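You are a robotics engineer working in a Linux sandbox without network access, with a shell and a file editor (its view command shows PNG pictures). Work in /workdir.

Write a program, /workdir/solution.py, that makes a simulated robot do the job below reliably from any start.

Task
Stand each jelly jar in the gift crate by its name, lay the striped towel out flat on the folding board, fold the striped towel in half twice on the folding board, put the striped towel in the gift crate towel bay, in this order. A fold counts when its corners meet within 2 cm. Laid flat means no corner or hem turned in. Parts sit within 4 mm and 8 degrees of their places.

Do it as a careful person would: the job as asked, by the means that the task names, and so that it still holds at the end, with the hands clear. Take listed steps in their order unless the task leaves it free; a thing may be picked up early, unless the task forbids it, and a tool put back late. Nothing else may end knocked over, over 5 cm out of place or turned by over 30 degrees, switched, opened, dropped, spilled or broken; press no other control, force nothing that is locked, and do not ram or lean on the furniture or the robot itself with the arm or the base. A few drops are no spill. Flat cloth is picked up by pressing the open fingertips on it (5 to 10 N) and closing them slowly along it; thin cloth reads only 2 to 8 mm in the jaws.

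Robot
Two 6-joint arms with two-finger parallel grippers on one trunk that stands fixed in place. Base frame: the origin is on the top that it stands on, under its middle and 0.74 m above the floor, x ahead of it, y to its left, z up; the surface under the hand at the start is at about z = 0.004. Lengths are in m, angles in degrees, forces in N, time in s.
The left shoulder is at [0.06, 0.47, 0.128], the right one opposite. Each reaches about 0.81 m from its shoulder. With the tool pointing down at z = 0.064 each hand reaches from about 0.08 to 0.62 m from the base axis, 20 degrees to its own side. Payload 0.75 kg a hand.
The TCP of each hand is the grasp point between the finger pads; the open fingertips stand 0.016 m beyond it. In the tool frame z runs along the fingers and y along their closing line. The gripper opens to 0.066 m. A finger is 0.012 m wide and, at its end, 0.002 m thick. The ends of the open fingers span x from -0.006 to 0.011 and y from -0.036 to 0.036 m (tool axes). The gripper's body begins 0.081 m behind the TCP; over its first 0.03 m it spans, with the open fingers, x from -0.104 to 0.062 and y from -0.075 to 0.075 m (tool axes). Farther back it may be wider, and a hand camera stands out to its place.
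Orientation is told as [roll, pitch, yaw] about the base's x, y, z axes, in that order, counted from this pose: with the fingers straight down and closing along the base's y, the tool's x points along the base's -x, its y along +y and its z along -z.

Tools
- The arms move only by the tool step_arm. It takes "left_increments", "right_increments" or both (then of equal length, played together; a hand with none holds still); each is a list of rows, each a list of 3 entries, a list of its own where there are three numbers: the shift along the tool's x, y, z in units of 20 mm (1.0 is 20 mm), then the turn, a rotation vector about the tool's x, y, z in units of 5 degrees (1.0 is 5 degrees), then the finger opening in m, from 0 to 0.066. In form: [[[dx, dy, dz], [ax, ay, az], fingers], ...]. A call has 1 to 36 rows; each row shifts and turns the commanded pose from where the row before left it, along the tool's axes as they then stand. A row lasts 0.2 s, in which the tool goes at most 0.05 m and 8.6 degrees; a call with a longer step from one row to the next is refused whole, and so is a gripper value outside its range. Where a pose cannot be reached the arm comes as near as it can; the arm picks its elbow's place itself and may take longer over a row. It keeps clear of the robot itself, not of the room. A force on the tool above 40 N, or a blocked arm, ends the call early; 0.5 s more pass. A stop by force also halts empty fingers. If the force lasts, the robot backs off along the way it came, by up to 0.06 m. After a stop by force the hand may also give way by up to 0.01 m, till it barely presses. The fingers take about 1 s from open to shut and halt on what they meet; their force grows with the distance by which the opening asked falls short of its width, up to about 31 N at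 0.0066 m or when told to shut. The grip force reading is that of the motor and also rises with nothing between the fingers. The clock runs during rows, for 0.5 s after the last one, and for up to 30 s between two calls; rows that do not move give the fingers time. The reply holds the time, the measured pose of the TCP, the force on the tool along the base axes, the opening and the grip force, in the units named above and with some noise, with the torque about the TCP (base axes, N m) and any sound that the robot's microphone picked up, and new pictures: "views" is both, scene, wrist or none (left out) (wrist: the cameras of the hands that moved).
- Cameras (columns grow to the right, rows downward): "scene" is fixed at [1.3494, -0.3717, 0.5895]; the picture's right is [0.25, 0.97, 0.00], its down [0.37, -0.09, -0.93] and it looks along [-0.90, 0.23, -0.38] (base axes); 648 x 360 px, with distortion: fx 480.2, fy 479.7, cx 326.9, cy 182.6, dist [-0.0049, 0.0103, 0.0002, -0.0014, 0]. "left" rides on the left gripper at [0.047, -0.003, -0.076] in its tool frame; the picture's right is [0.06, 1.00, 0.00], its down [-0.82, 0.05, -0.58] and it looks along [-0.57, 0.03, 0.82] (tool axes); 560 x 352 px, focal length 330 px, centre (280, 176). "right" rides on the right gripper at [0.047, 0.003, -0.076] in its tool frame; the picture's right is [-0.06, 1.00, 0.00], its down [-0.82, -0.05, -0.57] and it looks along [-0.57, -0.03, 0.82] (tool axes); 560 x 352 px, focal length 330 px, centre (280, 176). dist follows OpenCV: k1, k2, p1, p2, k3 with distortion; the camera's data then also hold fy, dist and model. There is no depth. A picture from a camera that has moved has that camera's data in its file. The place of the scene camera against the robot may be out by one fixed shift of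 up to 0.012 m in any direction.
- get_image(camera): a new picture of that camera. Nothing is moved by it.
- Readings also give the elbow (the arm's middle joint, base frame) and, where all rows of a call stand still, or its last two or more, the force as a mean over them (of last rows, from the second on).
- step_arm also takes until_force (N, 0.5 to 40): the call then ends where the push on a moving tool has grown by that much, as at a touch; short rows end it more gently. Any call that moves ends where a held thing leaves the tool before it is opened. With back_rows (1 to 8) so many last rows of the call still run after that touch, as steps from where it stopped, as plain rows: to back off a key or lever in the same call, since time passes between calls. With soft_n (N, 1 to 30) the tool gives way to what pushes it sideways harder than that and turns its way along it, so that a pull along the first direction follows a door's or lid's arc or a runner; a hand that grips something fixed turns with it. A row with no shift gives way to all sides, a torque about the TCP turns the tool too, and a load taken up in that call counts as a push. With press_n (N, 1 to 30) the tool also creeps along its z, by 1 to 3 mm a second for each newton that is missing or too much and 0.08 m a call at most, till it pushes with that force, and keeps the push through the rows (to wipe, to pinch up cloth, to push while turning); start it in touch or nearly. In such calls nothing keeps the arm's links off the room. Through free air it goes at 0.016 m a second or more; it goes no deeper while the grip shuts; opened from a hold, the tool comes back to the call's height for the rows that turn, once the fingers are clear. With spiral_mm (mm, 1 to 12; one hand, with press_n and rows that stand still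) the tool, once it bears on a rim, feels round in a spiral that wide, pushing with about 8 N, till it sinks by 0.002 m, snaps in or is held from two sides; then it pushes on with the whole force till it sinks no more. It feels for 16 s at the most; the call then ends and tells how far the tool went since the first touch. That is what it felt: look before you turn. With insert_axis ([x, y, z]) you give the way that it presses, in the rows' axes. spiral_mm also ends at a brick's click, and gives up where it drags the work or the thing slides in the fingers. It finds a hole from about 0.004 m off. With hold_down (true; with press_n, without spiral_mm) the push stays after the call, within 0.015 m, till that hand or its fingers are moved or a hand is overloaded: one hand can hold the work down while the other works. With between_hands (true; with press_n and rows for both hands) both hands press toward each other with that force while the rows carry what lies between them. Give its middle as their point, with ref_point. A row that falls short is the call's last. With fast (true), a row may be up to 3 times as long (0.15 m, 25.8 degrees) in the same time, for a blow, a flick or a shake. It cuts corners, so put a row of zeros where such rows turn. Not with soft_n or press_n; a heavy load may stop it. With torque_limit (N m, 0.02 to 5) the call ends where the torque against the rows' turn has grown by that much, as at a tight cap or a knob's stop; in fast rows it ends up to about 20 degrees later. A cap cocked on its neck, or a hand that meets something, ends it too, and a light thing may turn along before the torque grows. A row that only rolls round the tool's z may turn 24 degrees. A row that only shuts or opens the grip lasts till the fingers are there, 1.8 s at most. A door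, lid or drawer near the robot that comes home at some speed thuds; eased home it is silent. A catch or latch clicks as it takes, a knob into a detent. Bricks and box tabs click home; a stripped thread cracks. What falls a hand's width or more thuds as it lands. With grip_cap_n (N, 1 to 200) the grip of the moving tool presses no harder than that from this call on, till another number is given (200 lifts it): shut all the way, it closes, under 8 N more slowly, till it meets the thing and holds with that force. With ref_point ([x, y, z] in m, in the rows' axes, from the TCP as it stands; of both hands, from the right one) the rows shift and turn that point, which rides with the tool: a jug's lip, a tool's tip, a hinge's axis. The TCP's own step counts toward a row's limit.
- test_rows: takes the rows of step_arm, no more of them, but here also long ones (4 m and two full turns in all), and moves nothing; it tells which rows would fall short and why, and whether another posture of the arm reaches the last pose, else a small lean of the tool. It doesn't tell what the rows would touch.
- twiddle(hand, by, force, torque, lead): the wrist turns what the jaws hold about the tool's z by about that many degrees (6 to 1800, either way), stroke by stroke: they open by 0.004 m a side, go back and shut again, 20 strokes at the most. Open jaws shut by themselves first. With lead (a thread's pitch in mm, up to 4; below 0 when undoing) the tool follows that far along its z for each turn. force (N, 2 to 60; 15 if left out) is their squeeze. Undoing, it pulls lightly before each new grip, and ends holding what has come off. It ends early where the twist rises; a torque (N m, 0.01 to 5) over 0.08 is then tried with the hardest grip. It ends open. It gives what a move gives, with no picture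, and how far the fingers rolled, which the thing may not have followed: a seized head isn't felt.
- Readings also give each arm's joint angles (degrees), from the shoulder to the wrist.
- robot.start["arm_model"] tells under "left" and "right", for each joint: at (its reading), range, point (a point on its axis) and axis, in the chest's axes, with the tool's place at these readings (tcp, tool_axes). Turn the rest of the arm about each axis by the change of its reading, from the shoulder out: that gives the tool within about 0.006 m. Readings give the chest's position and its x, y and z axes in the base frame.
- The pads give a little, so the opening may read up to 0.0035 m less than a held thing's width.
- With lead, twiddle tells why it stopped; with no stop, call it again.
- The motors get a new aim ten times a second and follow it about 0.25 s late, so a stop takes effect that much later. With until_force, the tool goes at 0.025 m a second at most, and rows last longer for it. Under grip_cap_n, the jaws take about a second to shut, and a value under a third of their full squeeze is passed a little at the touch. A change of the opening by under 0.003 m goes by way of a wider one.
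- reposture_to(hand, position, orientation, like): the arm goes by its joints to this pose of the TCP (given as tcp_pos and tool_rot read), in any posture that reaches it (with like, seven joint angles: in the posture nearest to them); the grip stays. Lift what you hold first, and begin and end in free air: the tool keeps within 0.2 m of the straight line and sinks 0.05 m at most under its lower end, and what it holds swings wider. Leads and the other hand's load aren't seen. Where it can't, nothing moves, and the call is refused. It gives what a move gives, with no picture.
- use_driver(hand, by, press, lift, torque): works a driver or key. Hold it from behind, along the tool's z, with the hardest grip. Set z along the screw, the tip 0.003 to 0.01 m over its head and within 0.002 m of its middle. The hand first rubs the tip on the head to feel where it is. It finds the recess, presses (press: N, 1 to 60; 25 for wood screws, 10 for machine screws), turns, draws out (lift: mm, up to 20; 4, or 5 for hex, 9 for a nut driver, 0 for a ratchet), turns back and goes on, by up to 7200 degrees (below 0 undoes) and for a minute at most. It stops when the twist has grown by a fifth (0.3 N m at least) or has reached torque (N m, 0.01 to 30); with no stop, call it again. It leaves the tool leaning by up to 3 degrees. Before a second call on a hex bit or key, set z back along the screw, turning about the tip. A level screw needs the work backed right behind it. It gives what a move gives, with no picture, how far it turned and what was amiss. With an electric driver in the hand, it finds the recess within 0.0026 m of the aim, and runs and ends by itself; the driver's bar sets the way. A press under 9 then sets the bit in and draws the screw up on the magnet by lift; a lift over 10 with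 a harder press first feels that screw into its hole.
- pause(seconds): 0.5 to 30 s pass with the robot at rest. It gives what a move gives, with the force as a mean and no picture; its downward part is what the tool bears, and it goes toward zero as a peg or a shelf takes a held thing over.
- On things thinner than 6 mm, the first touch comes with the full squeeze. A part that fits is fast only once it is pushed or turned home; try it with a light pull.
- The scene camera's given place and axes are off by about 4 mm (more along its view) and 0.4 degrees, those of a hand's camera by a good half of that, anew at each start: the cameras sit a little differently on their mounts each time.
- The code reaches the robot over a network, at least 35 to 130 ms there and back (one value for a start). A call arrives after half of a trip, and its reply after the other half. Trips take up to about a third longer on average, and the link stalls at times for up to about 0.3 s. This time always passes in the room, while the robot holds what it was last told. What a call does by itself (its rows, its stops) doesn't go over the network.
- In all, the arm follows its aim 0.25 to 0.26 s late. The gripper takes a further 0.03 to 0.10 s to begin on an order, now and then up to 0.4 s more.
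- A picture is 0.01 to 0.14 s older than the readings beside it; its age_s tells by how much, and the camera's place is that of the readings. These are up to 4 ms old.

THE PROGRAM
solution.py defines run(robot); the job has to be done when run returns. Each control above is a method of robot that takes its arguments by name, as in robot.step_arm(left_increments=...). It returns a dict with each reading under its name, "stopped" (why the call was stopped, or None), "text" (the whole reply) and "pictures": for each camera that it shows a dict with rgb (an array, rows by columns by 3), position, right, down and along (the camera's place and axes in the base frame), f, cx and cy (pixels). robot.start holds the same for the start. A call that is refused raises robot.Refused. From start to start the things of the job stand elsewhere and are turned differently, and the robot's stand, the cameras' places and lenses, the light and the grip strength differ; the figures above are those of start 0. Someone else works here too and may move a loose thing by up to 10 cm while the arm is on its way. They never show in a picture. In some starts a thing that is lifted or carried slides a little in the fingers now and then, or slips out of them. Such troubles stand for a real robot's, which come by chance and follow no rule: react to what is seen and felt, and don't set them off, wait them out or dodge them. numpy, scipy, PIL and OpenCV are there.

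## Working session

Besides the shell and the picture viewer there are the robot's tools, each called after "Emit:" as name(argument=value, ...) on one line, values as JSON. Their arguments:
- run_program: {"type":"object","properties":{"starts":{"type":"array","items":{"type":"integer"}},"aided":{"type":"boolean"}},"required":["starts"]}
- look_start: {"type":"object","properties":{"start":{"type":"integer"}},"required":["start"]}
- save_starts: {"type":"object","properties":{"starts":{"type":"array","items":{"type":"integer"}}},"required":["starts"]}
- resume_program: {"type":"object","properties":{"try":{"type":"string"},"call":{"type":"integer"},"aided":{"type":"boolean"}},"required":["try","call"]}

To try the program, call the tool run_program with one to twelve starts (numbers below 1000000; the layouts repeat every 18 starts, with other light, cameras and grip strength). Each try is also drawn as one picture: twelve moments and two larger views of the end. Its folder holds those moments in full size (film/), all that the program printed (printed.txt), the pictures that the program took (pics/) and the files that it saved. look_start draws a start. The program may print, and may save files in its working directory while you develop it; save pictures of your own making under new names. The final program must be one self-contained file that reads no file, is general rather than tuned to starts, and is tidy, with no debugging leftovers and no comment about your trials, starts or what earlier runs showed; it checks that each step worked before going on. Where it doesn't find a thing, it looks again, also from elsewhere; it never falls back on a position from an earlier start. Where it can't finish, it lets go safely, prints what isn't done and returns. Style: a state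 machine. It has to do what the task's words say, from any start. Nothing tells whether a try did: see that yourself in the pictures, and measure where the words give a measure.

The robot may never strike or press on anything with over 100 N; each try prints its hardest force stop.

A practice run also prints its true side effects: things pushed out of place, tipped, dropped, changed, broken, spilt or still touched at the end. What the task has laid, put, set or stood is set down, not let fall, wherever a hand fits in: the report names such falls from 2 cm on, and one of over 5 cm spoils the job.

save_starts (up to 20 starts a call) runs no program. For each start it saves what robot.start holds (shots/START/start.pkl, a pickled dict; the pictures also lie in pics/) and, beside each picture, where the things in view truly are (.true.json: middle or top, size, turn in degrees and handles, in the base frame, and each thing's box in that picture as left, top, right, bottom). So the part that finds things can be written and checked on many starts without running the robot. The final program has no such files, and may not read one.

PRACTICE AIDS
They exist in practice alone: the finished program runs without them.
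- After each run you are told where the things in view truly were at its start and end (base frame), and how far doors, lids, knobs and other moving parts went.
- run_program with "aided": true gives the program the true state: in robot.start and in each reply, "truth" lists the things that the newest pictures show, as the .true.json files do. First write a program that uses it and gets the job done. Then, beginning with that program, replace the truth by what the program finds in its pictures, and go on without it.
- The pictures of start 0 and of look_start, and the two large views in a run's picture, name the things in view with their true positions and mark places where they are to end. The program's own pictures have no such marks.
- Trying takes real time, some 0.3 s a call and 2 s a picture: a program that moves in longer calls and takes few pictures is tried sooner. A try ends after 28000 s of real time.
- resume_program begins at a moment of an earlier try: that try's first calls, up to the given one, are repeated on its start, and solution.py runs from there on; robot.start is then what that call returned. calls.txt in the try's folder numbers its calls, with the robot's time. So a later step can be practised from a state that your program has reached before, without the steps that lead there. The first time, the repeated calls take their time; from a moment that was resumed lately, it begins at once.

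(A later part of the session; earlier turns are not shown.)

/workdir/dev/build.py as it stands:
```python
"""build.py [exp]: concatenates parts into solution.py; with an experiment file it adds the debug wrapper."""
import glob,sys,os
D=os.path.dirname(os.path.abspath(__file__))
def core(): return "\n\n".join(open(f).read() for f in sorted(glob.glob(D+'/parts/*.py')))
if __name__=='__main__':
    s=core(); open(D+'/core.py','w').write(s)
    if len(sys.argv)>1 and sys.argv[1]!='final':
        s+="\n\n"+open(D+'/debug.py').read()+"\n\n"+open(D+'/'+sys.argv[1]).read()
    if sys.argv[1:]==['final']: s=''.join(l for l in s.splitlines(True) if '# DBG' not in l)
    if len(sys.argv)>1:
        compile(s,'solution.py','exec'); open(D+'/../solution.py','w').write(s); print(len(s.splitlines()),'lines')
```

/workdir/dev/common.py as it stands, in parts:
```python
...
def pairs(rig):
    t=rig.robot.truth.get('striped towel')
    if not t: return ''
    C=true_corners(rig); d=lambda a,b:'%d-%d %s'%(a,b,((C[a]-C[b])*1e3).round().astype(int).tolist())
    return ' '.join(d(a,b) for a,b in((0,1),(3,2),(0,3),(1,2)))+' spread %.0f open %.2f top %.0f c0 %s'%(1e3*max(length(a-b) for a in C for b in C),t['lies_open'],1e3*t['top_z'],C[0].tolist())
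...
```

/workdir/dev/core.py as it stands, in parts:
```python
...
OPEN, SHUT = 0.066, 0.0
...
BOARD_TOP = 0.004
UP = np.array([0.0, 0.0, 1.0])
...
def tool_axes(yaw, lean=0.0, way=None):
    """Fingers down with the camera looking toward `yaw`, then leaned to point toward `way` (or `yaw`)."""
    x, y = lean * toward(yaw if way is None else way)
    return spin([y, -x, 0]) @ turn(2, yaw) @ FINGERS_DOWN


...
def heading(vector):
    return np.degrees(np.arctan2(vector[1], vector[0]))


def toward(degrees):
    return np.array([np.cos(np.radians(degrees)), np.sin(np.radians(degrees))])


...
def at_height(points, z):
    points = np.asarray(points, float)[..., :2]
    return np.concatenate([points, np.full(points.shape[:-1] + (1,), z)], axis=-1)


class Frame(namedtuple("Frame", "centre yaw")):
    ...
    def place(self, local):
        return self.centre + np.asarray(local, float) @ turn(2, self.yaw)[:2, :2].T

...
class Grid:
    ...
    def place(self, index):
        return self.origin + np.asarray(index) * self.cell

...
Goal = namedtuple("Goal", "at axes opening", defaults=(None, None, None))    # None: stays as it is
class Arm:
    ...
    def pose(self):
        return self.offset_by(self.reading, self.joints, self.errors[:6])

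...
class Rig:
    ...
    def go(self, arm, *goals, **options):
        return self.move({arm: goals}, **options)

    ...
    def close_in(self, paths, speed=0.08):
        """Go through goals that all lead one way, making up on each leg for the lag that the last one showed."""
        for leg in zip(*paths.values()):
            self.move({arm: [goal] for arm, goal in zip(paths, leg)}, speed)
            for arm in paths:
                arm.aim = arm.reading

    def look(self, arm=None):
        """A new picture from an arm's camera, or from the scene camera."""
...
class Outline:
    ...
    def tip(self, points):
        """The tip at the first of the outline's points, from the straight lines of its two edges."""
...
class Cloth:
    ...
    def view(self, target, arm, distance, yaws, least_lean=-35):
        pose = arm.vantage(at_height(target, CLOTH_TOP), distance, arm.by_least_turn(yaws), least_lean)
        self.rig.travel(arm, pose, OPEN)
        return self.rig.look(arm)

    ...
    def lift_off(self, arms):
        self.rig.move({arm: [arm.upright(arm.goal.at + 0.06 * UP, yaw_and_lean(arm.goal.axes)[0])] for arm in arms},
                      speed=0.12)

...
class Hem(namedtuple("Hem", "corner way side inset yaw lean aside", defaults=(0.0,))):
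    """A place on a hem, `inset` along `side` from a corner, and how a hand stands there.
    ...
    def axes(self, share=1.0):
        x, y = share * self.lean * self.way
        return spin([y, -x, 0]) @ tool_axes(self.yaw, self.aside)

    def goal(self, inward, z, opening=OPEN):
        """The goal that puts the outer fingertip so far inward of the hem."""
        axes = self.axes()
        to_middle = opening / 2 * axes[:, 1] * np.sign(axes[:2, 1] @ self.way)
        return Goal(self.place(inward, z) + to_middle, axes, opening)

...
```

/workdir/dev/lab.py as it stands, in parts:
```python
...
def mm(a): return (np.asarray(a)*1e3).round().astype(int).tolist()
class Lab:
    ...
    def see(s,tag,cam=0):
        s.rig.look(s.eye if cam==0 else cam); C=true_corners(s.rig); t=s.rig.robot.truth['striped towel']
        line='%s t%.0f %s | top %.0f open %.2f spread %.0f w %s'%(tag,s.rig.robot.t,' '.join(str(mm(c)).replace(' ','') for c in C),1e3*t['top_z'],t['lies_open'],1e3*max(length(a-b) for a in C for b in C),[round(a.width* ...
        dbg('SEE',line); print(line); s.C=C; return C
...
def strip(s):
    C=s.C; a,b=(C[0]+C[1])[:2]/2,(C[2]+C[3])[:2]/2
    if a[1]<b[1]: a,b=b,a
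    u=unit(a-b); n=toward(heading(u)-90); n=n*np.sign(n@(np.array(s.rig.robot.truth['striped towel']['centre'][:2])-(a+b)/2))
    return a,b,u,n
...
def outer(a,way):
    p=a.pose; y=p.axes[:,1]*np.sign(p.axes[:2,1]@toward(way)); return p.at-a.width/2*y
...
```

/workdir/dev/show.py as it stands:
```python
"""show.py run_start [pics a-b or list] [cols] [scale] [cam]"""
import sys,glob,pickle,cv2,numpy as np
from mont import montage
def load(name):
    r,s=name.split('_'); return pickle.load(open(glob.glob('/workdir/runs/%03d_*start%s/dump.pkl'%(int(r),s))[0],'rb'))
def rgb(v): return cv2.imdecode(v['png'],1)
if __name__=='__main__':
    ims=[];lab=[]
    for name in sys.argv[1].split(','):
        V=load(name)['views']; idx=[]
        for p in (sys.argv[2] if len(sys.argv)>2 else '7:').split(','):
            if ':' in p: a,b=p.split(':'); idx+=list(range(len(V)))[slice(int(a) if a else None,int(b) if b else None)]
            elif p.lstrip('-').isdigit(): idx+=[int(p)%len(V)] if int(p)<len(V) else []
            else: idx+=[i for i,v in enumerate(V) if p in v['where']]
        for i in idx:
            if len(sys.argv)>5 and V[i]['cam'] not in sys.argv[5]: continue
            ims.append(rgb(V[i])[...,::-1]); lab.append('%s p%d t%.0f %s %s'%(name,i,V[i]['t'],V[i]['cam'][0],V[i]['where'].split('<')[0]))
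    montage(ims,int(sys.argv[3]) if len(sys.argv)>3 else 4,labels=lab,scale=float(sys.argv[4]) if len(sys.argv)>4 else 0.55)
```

View /workdir/tmp/m.png

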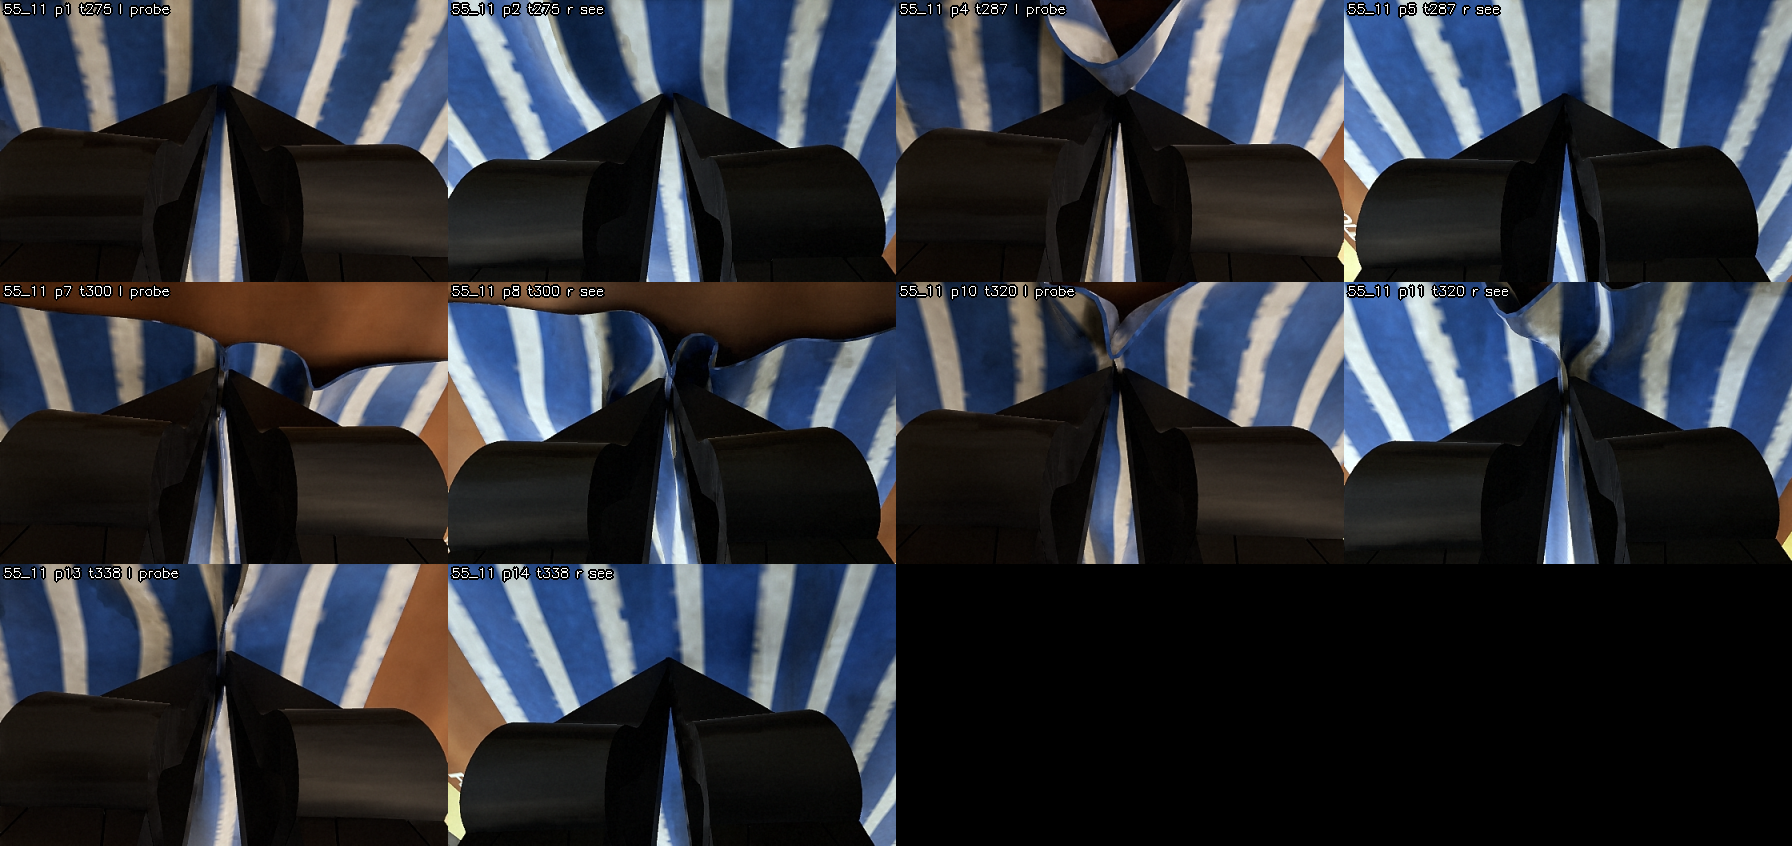

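```bash
cd /workdir/dev; cat >> x11.py <<'EOF'
def catch(s,L):
    rig,R=s.rig,s.R
    for lean,opening,push,end,deep,inset in L:
        s.see('start %s'%((lean,opening,push,end,deep,inset),),None); a,b,u,n=strip(s); out=min(s.C[2][:2]@u,s.C[3][:2]@u)-b@u
        hem=Hem(b+0.127*n+0.5*out*u,u,-n,inset,heading(u)-90,lean)
        rig.go(R,hem.goal(-0.012,0.045,opening)); rig.close_in({R:[hem.goal(-0.012,BOARD_TOP+z,opening) for z in(0.025,0.013,0.005)]},0.15)
        rig.go(R,Goal(),least_rows=4,press_n=4); tip=lambda:outer(R,heading(u)); floor=tip()[2]
        info=lambda:'d%.0f z%.1f F%.0f w%.1f |'%(1e3*(tip()[:2]-hem.corner)@u,1e3*tip()[2],R.force[2],1e3*R.width); t=info()
        st1=rig.go(R,hem.goal(push,floor-deep[0],opening),speed=0.03); t+=info()
        st2=rig.go(R,hem.goal(end,floor-deep[1],SHUT),least_rows=deep[2],rest=2); t+=info(); rig.look(R)
        rig.go(R,Goal(R.pose.at+0.06*UP+at_height(0.02*u,0),hem.axes(),SHUT),speed=0.1); print('  ',t,st1,st2); s.see('   lifted',R); print('   in tool',[mm((c-R.pose.at)@R.pose.axes) for c in s.C[2:]])
        rig.go(R,Goal(hem.place(0.015,0.016)),speed=0.1); rig.go(R,hem.goal(-0.03,0.016,0.05),least_rows=5); rig.go(R,hem.goal(-0.03,0.05,0.05))
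    s.see('end',None)
EOF
echo "catch(s,[(25,0.066,0.02,0.026,(0.003,0.010,9),0.05),(25,0.045,0.02,0.024,(0.003,0.008,7),0.06),(35,0.045,0.02,0.022,(0.003,0.009,7),0.05),(15,0.055,0.015,0.024,(0.003,0.007,8),0.06),(35,0.035,0.015,0.016,(0.003,0.008,6),0.06),(25,0.055,0.02,0.024,(0.003,0.009,8),0.07)])" > queue.txt; python build.py x11.py
```

```text
1991 lines
```

Emit:
resume_program(try="022_start11", call=229, aided=true)

```text
start 11: the program ran to its end; ended at 397 s after 85 calls; force stops 8, the hardest at 61 N; side effects: none; picture: runs/056_start11/film.png
truly, at the start (base frame, m): cherry jelly jar middle [0.015, 0.235, 0.032], turned 152.0 degrees; peach jelly jar middle [0.153, 0.11, 0.032], turned -51.0 degrees; grape jelly jar middle [0.081, 0.314, 0.032], turned 58.0 degrees; mint jelly jar middle [0.139, 0.228, 0.032], turned 98.0 degrees; striped towel middle [0.398, -0.468, 0.018], its own corners [[0.317, -0.56, 0.001], [0.326, -0.5, 0.001], [0.388, -0.358, 0.004], [0.419, -0.487, 0.025]], 28% lying open; folding board top [0.31, -0.145, 0.004], turned 90.0 degrees; gift crate towel bay top [0.345, 0.192, 0.006], turned 90.0 degrees; gift crate middle [0.345, 0.24, 0.021], turned 90.0 degrees
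truly, at the end (base frame, m): cherry jelly jar middle [0.254, 0.353, 0.038], turned -146.0 degrees; peach jelly jar middle [0.315, 0.355, 0.038], turned -14.0 degrees; grape jelly jar middle [0.377, 0.355, 0.038], turned 111.0 degrees; mint jelly jar middle [0.439, 0.353, 0.038], turned 130.0 degrees; striped towel middle [0.251, -0.221, 0.007], its own corners [[0.296, -0.037, 0.009], [0.302, -0.048, 0.006], [0.298, -0.399, 0.004], [0.315, -0.385, 0.001]], 50% lying open; folding board top [0.31, -0.145, 0.004], turned 90.0 degrees; gift crate middle [0.345, 0.24, 0.021], turned 90.0 degrees
  lifted t337 [304,25,9] [309,15,7] [305,-317,59] [299,-318,42] | top 76 open 0.47 spread 346 w [4.1]
   in tool [[-53, -25, -12], [-47, -33, 3]]
start (35, 0.045, 0.02, 0.022, (0.003, 0.009, 7), 0.05) t341 [303,18,9] [308,8,7] [309,-342,10] [312,-334,5] | top 27 open 0.50 spread 360 w []
   d-12 z5.7 F4 w45.2 |d-8 z4.8 F7 w45.2 |d18 z4.7 F35 w5.8 | stopped in row 5 (right hand): the force on the tool passed its limit at 61 N (the readings are from after the stop); the commanded pose is now the measured one None
   lifted t352 [303,16,9] [308,6,7] [285,-338,34] [291,-334,28] | top 80 open 0.46 spread 355 w [3.7]
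   in tool [[-50, -46, 2], [-56, -46, 9]]
start (15, 0.055, 0.015, 0.024, (0.003, 0.007, 8), 0.06) t355 [302,11,9] [307,2,7] [302,-349,9] [306,-340,5] | top 25 open 0.50 spread 360 w []
   d-10 z4.8 F5 w54.4 |d-4 z-0.0 F2 w57.5 |d-4 z1.6 F5 w19.0 | stopped in row 5 (right hand): the force on the tool passed its limit at 40 N (the readings are from after the stop); the commanded pose is now the measured one stopped in row 6 (right hand): the force on the tool passed its limit at 51 N (the readings are from after the stop); the commanded pose is now the measured one
   lifted t366 [298,-18,9] [304,-28,7] [287,-363,66] [279,-364,32] | top 80 open 0.47 spread 350 w [2.7]
   in tool [[-59, -35, -16], [-51, -45, 17]]
start (35, 0.035, 0.015, 0.016, (0.003, 0.008, 6), 0.06) t369 [298,-18,9] [303,-28,7] [291,-373,2] [299,-367,3] | top 34 open 0.49 spread 355 w []
   d-12 z5.9 F5 w35.0 |d16 z2.7 F2 w35.0 |d21 z4.6 F4 w1.7 | None stopped in row 8 (right hand): the force on the tool passed its limit at 40 N (the readings are from after the stop); the commanded pose is now the measured one
   lifted t379 [298,-18,9] [303,-28,7] [271,-363,20] [304,-368,6] | top 71 open 0.48 spread 350 w [1.7]
   in tool [[-48, -49, 14], [-81, -60, 22]]
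start (25, 0.055, 0.02, 0.024, (0.003, 0.009, 8), 0.07) t383 [298,-18,9] [303,-28,7] [295,-374,8] [312,-367,8] | top 33 open 0.51 spread 356 w []
   d-11 z5.2 F5 w55.4 |d13 z0.5 F16 w55.8 |d20 z3.6 F8 w3.7 | None stopped in row 8 (right hand): the force on the tool passed its limit at 44 N (the readings are from after the stop); the commanded pose is now the measured one
   lifted t393 [296,-35,9] [302,-46,6] [290,-372,84] [297,-372,49] | top 89 open 0.45 spread 345 w [2.7]
   in tool [[-46, -27, -41], [-53, -42, -10]]
end t397 [296,-37,9] [302,-48,6] [298,-399,4] [315,-385,1] | top 30 open 0.50 spread 362 w []
real 247 19:01:16
```

```bash
cd /workdir/dev; python show.py 56_11 '0:' 4 0.8 lr,left,right
```

```text
(no output)
```

View /workdir/tmp/m.png

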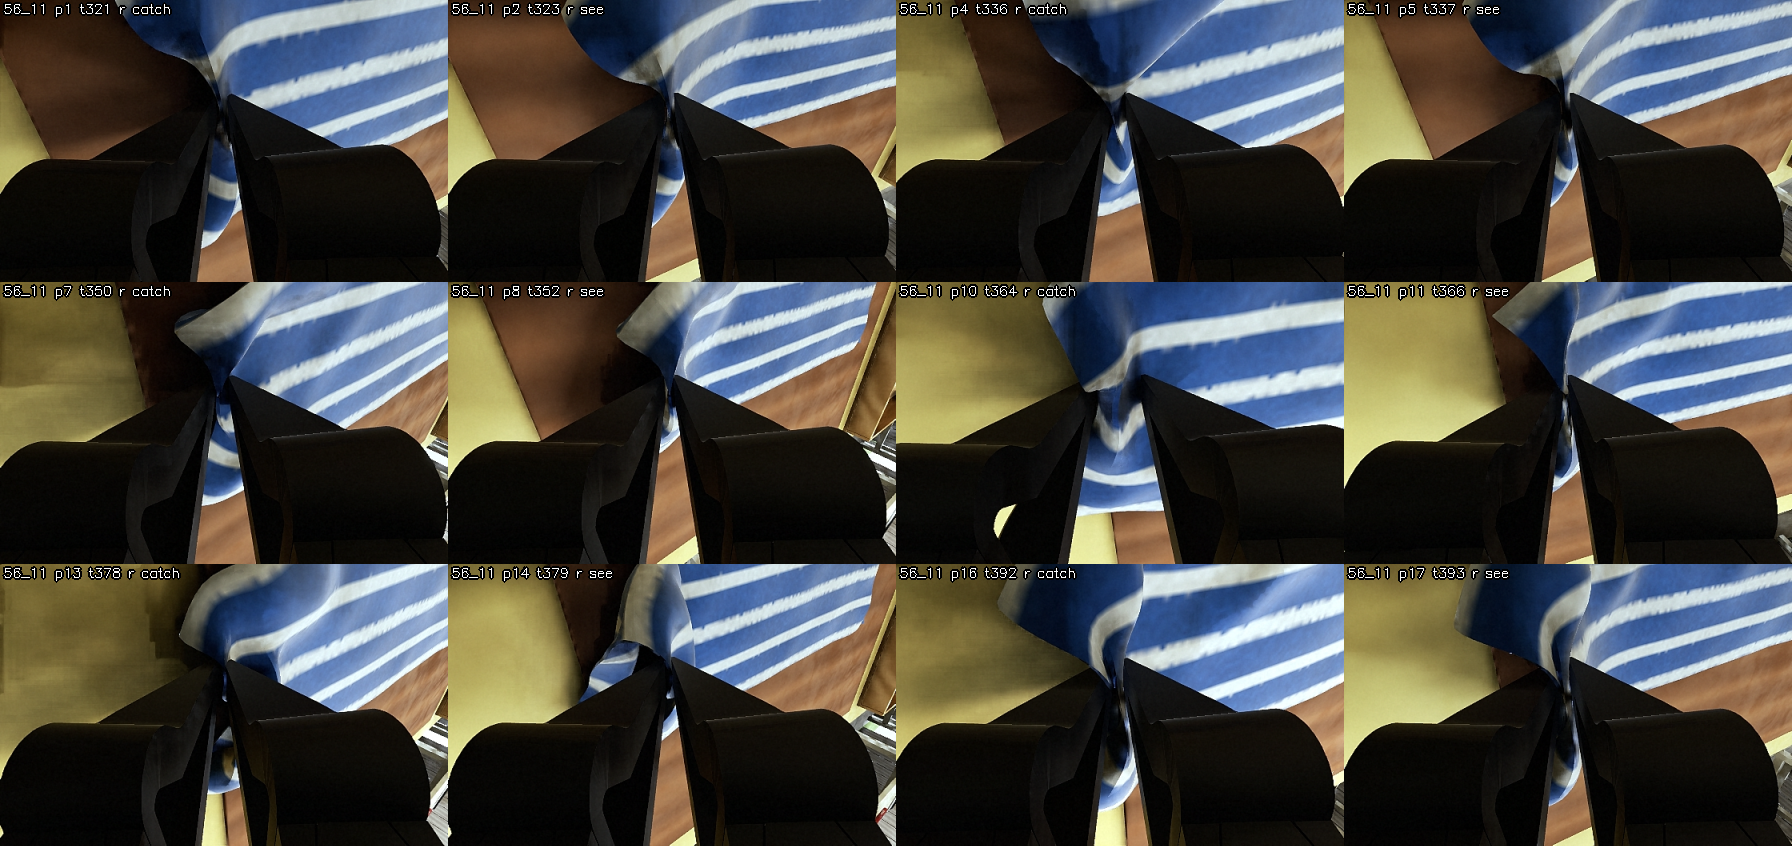

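```bash
cd /workdir/dev; head -11 ../runs/056_start11/printed.txt | cut -c1-330
```

```text
catch(s,[(25,0.066,0.02,0.026,(0.003,0.010,9),0.05),(25,0.045,0.02,0.024,(0.003,0.008,7),0.06),(35,0.045,0.02,0.022,(0.003,0.009,7),0.05),(15,0.055,0.015,0.024,(0.003,0.007,8),0.06),(35,0.035,0.015,0.016,(0.003,0.008,6),0.06),(25,0.055,0.02,0.024,(0.003,0.009,8),0.07)])
start (25, 0.066, 0.02, 0.026, (0.003, 0.01, 9), 0.05) t310 [306,45,9] [312,36,7] [324,-314,17] [324,-305,12] | top 17 open 0.52 spread 360 w []
   d-12 z4.9 F5 w66.0 |d-12 z4.4 F3 w66.0 |d25 z5.3 F3 w4.4 | stopped in row 5 (right hand): the force on the tool passed its limit at 48 N (the readings are from after the stop); the commanded pose is now the measured one stopped in row 11 (right hand): the force on the tool passed its limit at 40 N (the readings are from after
   lifted t323 [307,40,9] [312,31,7] [313,-299,72] [306,-304,50] | top 77 open 0.48 spread 346 w [4.4]
   in tool [[-62, -22, -24], [-55, -35, -6]]
start (25, 0.045, 0.02, 0.024, (0.003, 0.008, 7), 0.06) t326 [305,31,9] [310,21,7] [315,-330,9] [315,-322,7] | top 26 open 0.51 spread 361 w []
   d-10 z6.0 F5 w44.9 |d-6 z5.1 F2 w46.2 |d20 z4.1 F30 w6.5 | stopped in row 5 (right hand): the force on the tool passed its limit at 55 N (the readings are from after the stop); the commanded pose is now the measured one None
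   lifted t337 [304,25,9] [309,15,7] [305,-317,59] [299,-318,42] | top 76 open 0.47 spread 346 w [4.1]
   in tool [[-53, -25, -12], [-47, -33, 3]]
start (35, 0.045, 0.02, 0.022, (0.003, 0.009, 7), 0.05) t341 [303,18,9] [308,8,7] [309,-342,10] [312,-334,5] | top 27 open 0.50 spread 360 w []
   d-12 z5.7 F4 w45.2 |d-8 z4.8 F7 w45.2 |d18 z4.7 F35 w5.8 | stopped in row 5 (right hand): the force on the tool passed its limit at 61 N (the readings are from after the stop); the commanded pose is now the measured one None
```

```bash
cd /workdir/dev; cat >> x11.py <<'EOF'
def scoop(s,R,hem,push=0.02,end=0.026,deep=0.006,force=5):
    rig=s.rig; u=hem.way
    rig.go(R,hem.goal(-0.012,0.045)); rig.close_in({R:[hem.goal(-0.012,BOARD_TOP+z) for z in(0.025,0.013,0.005)]},0.15)
    rig.go(R,Goal(),least_rows=4,press_n=force); tip=lambda:outer(R,heading(u))
    info=lambda:'d%.0f z%.1f F%.0f w%.1f |'%(1e3*(tip()[:2]-hem.corner)@u,1e3*tip()[2],R.force[2],1e3*R.width); t=info()
    st1=rig.go(R,hem.goal(push,tip()[2]),speed=0.025,press_n=force); t+=info()
    st2=rig.go(R,hem.goal(end,tip()[2]-deep,SHUT),least_rows=10,rest=2,press_n=force); t+=info(); print('  ',t,st1,st2)
    rig.go(R,Goal(R.pose.at+0.025*UP,hem.axes(),SHUT),speed=0.08)
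def W2(s,inset=0.06,over_=0.04,endlean=0,press=0,z=0.015,**k):
    rig,R=s.rig,s.R; s.see('start',None); a,b,u,n=strip(s); out=min(s.C[2][:2]@u,s.C[3][:2]@u)-b@u
    if n[0]<0: b=b+0.127*n; n=-n; sgn=1
    else: sgn=-1
    hem=Hem(b+0.5*out*u,u,n,inset,heading(u)-90,25); scoop(s,R,hem,**k)
    x=R.goal.at[0]; y=s.board.centre[1]-0.11; P=lambda d,z,lean=0:Goal([x,y+d,z],tool_axes(0,lean,90))
    rig.go(R,P(0.03,0.12,10),P(0.03,0.3),P(-0.05,0.375),P(-0.06,0.35),speed=0.2,rest=2); s.see('hang',None)
    rig.go(R,P(-0.02,0.315),P(0.08,0.235),P(0.2,0.135),speed=0.12); s.see('out',None)
    rig.go(R,P(0.16,0.135),P(0.11,0.105),speed=0.1,rest=1); s.see('back',R)
    for d,h in((0.03,0.06),(0.005,0.03),(0,z)):
        C=s.C[np.argsort(s.C[:,2])[:2]][:,:2] if h>0.05 else s.C[low][:,:2]
        if h>0.05: low=np.argsort(s.C[:,2])[:2]
        c=np.array(rig.robot.truth['striped towel']['centre'][:2]); m=C.mean(0); 
        if h>0.05: u2=toward(heading(c-m+sgn*0.0635*toward(0))); print('dir',heading(u2)); u2=toward(90)
        n2=toward(heading(u2)-90); at=m+(inset-(0.127 if sgn>0 else 0))*n2+(over_+d)*u2
        rig.close_in({R:[Goal(at_height(at,h),tool_axes(heading(n2),endlean,90))]}); s.see('down',R)
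    if press: rig.go(R,Goal(),least_rows=4,press_n=press)
    rig.go(R,Goal(R.goal.at-at_height(0.027*u2,0),None,0.05),least_rows=7,rest=1,**(dict(press_n=press) if press else {})); s.see('open',R)
    s.cloth.lift_off([R]); s.cloth.view(s.C[:,:2].mean(0)+[-0.05,0.08],R,0.3,(0,)); s.see('end',R); print(pairs(rig))
EOF
echo "W2(s)" > queue.txt; python build.py x11.py
```

```text
2018 lines
```

Emit:
resume_program(try="022_start11", call=229, aided=true)

```text
start 11: the program ran to its end; ended at 343 s after 27 calls; force stops 0; side effects: none; picture: runs/057_start11/film.png
truly, at the start (base frame, m): cherry jelly jar middle [0.015, 0.235, 0.032], turned 152.0 degrees; peach jelly jar middle [0.153, 0.11, 0.032], turned -51.0 degrees; grape jelly jar middle [0.081, 0.314, 0.032], turned 58.0 degrees; mint jelly jar middle [0.139, 0.228, 0.032], turned 98.0 degrees; striped towel middle [0.398, -0.468, 0.018], its own corners [[0.317, -0.56, 0.001], [0.326, -0.5, 0.001], [0.388, -0.358, 0.004], [0.419, -0.487, 0.025]], 28% lying open; folding board top [0.31, -0.145, 0.004], turned 90.0 degrees; gift crate towel bay top [0.345, 0.192, 0.006], turned 90.0 degrees; gift crate middle [0.345, 0.24, 0.021], turned 90.0 degrees
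truly, at the end (base frame, m): cherry jelly jar middle [0.254, 0.353, 0.038], turned -146.0 degrees; peach jelly jar middle [0.315, 0.355, 0.038], turned -14.0 degrees; grape jelly jar middle [0.377, 0.355, 0.038], turned 111.0 degrees; mint jelly jar middle [0.439, 0.353, 0.038], turned 130.0 degrees; striped towel middle [0.253, -0.267, 0.012], its own corners [[0.317, -0.373, 0.001], [0.329, -0.325, 0.007], [0.32, -0.317, 0.037], [0.308, -0.335, 0.012]], 27% lying open; folding board top [0.31, -0.145, 0.004], turned 90.0 degrees; gift crate middle [0.345, 0.24, 0.021], turned 90.0 degrees
W2(s)
start t310 [306,45,9] [312,36,7] [324,-314,17] [324,-305,12] | top 17 open 0.52 spread 360 w []
   d-12 z4.3 F8 w66.0 |d15 z4.3 F6 w66.0 |d34 z4.2 F7 w7.5 | None None
hang t327 [295,-309,14] [317,-306,34] [322,-336,363] [320,-340,347] | top 367 open 0.07 spread 351 w [3.4]
out t331 [299,-327,5] [320,-284,7] [318,-86,147] [314,-93,132] | top 148 open 0.32 spread 280 w [3.4]
back t333 [298,-326,5] [320,-284,8] [317,-172,114] [313,-180,97] | top 117 open 0.28 spread 190 w [3.4]
dir 85.15988751115297
down t335 [298,-328,5] [322,-285,7] [300,-260,76] [294,-271,59] | top 77 open 0.25 spread 98 w [3.4]
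down t336 [307,-338,5] [326,-293,7] [300,-281,56] [293,-293,38] | top 56 open 0.26 spread 77 w [3.4]
down t337 [306,-346,5] [325,-300,7] [307,-291,47] [294,-309,21] | top 47 open 0.24 spread 69 w [3.4]
open t339 [318,-373,1] [329,-324,7] [323,-310,33] [308,-334,11] | top 34 open 0.27 spread 71 w []
end t343 [317,-373,1] [329,-325,7] [320,-317,37] [308,-335,12] | top 37 open 0.27 spread 67 w []
0-1 [-12, -48, -6] 3-2 [-12, -18, -25] 0-3 [9, -38, -11] 1-2 [9, -8, -30] spread 67 open 0.27 top 37 c0 [0.317, -0.373, 0.001]
real 90 19:05:02
```

```bash
cd /workdir/dev; python show.py 57_11 '1:' 4 0.8
```

```text
(no output)
```

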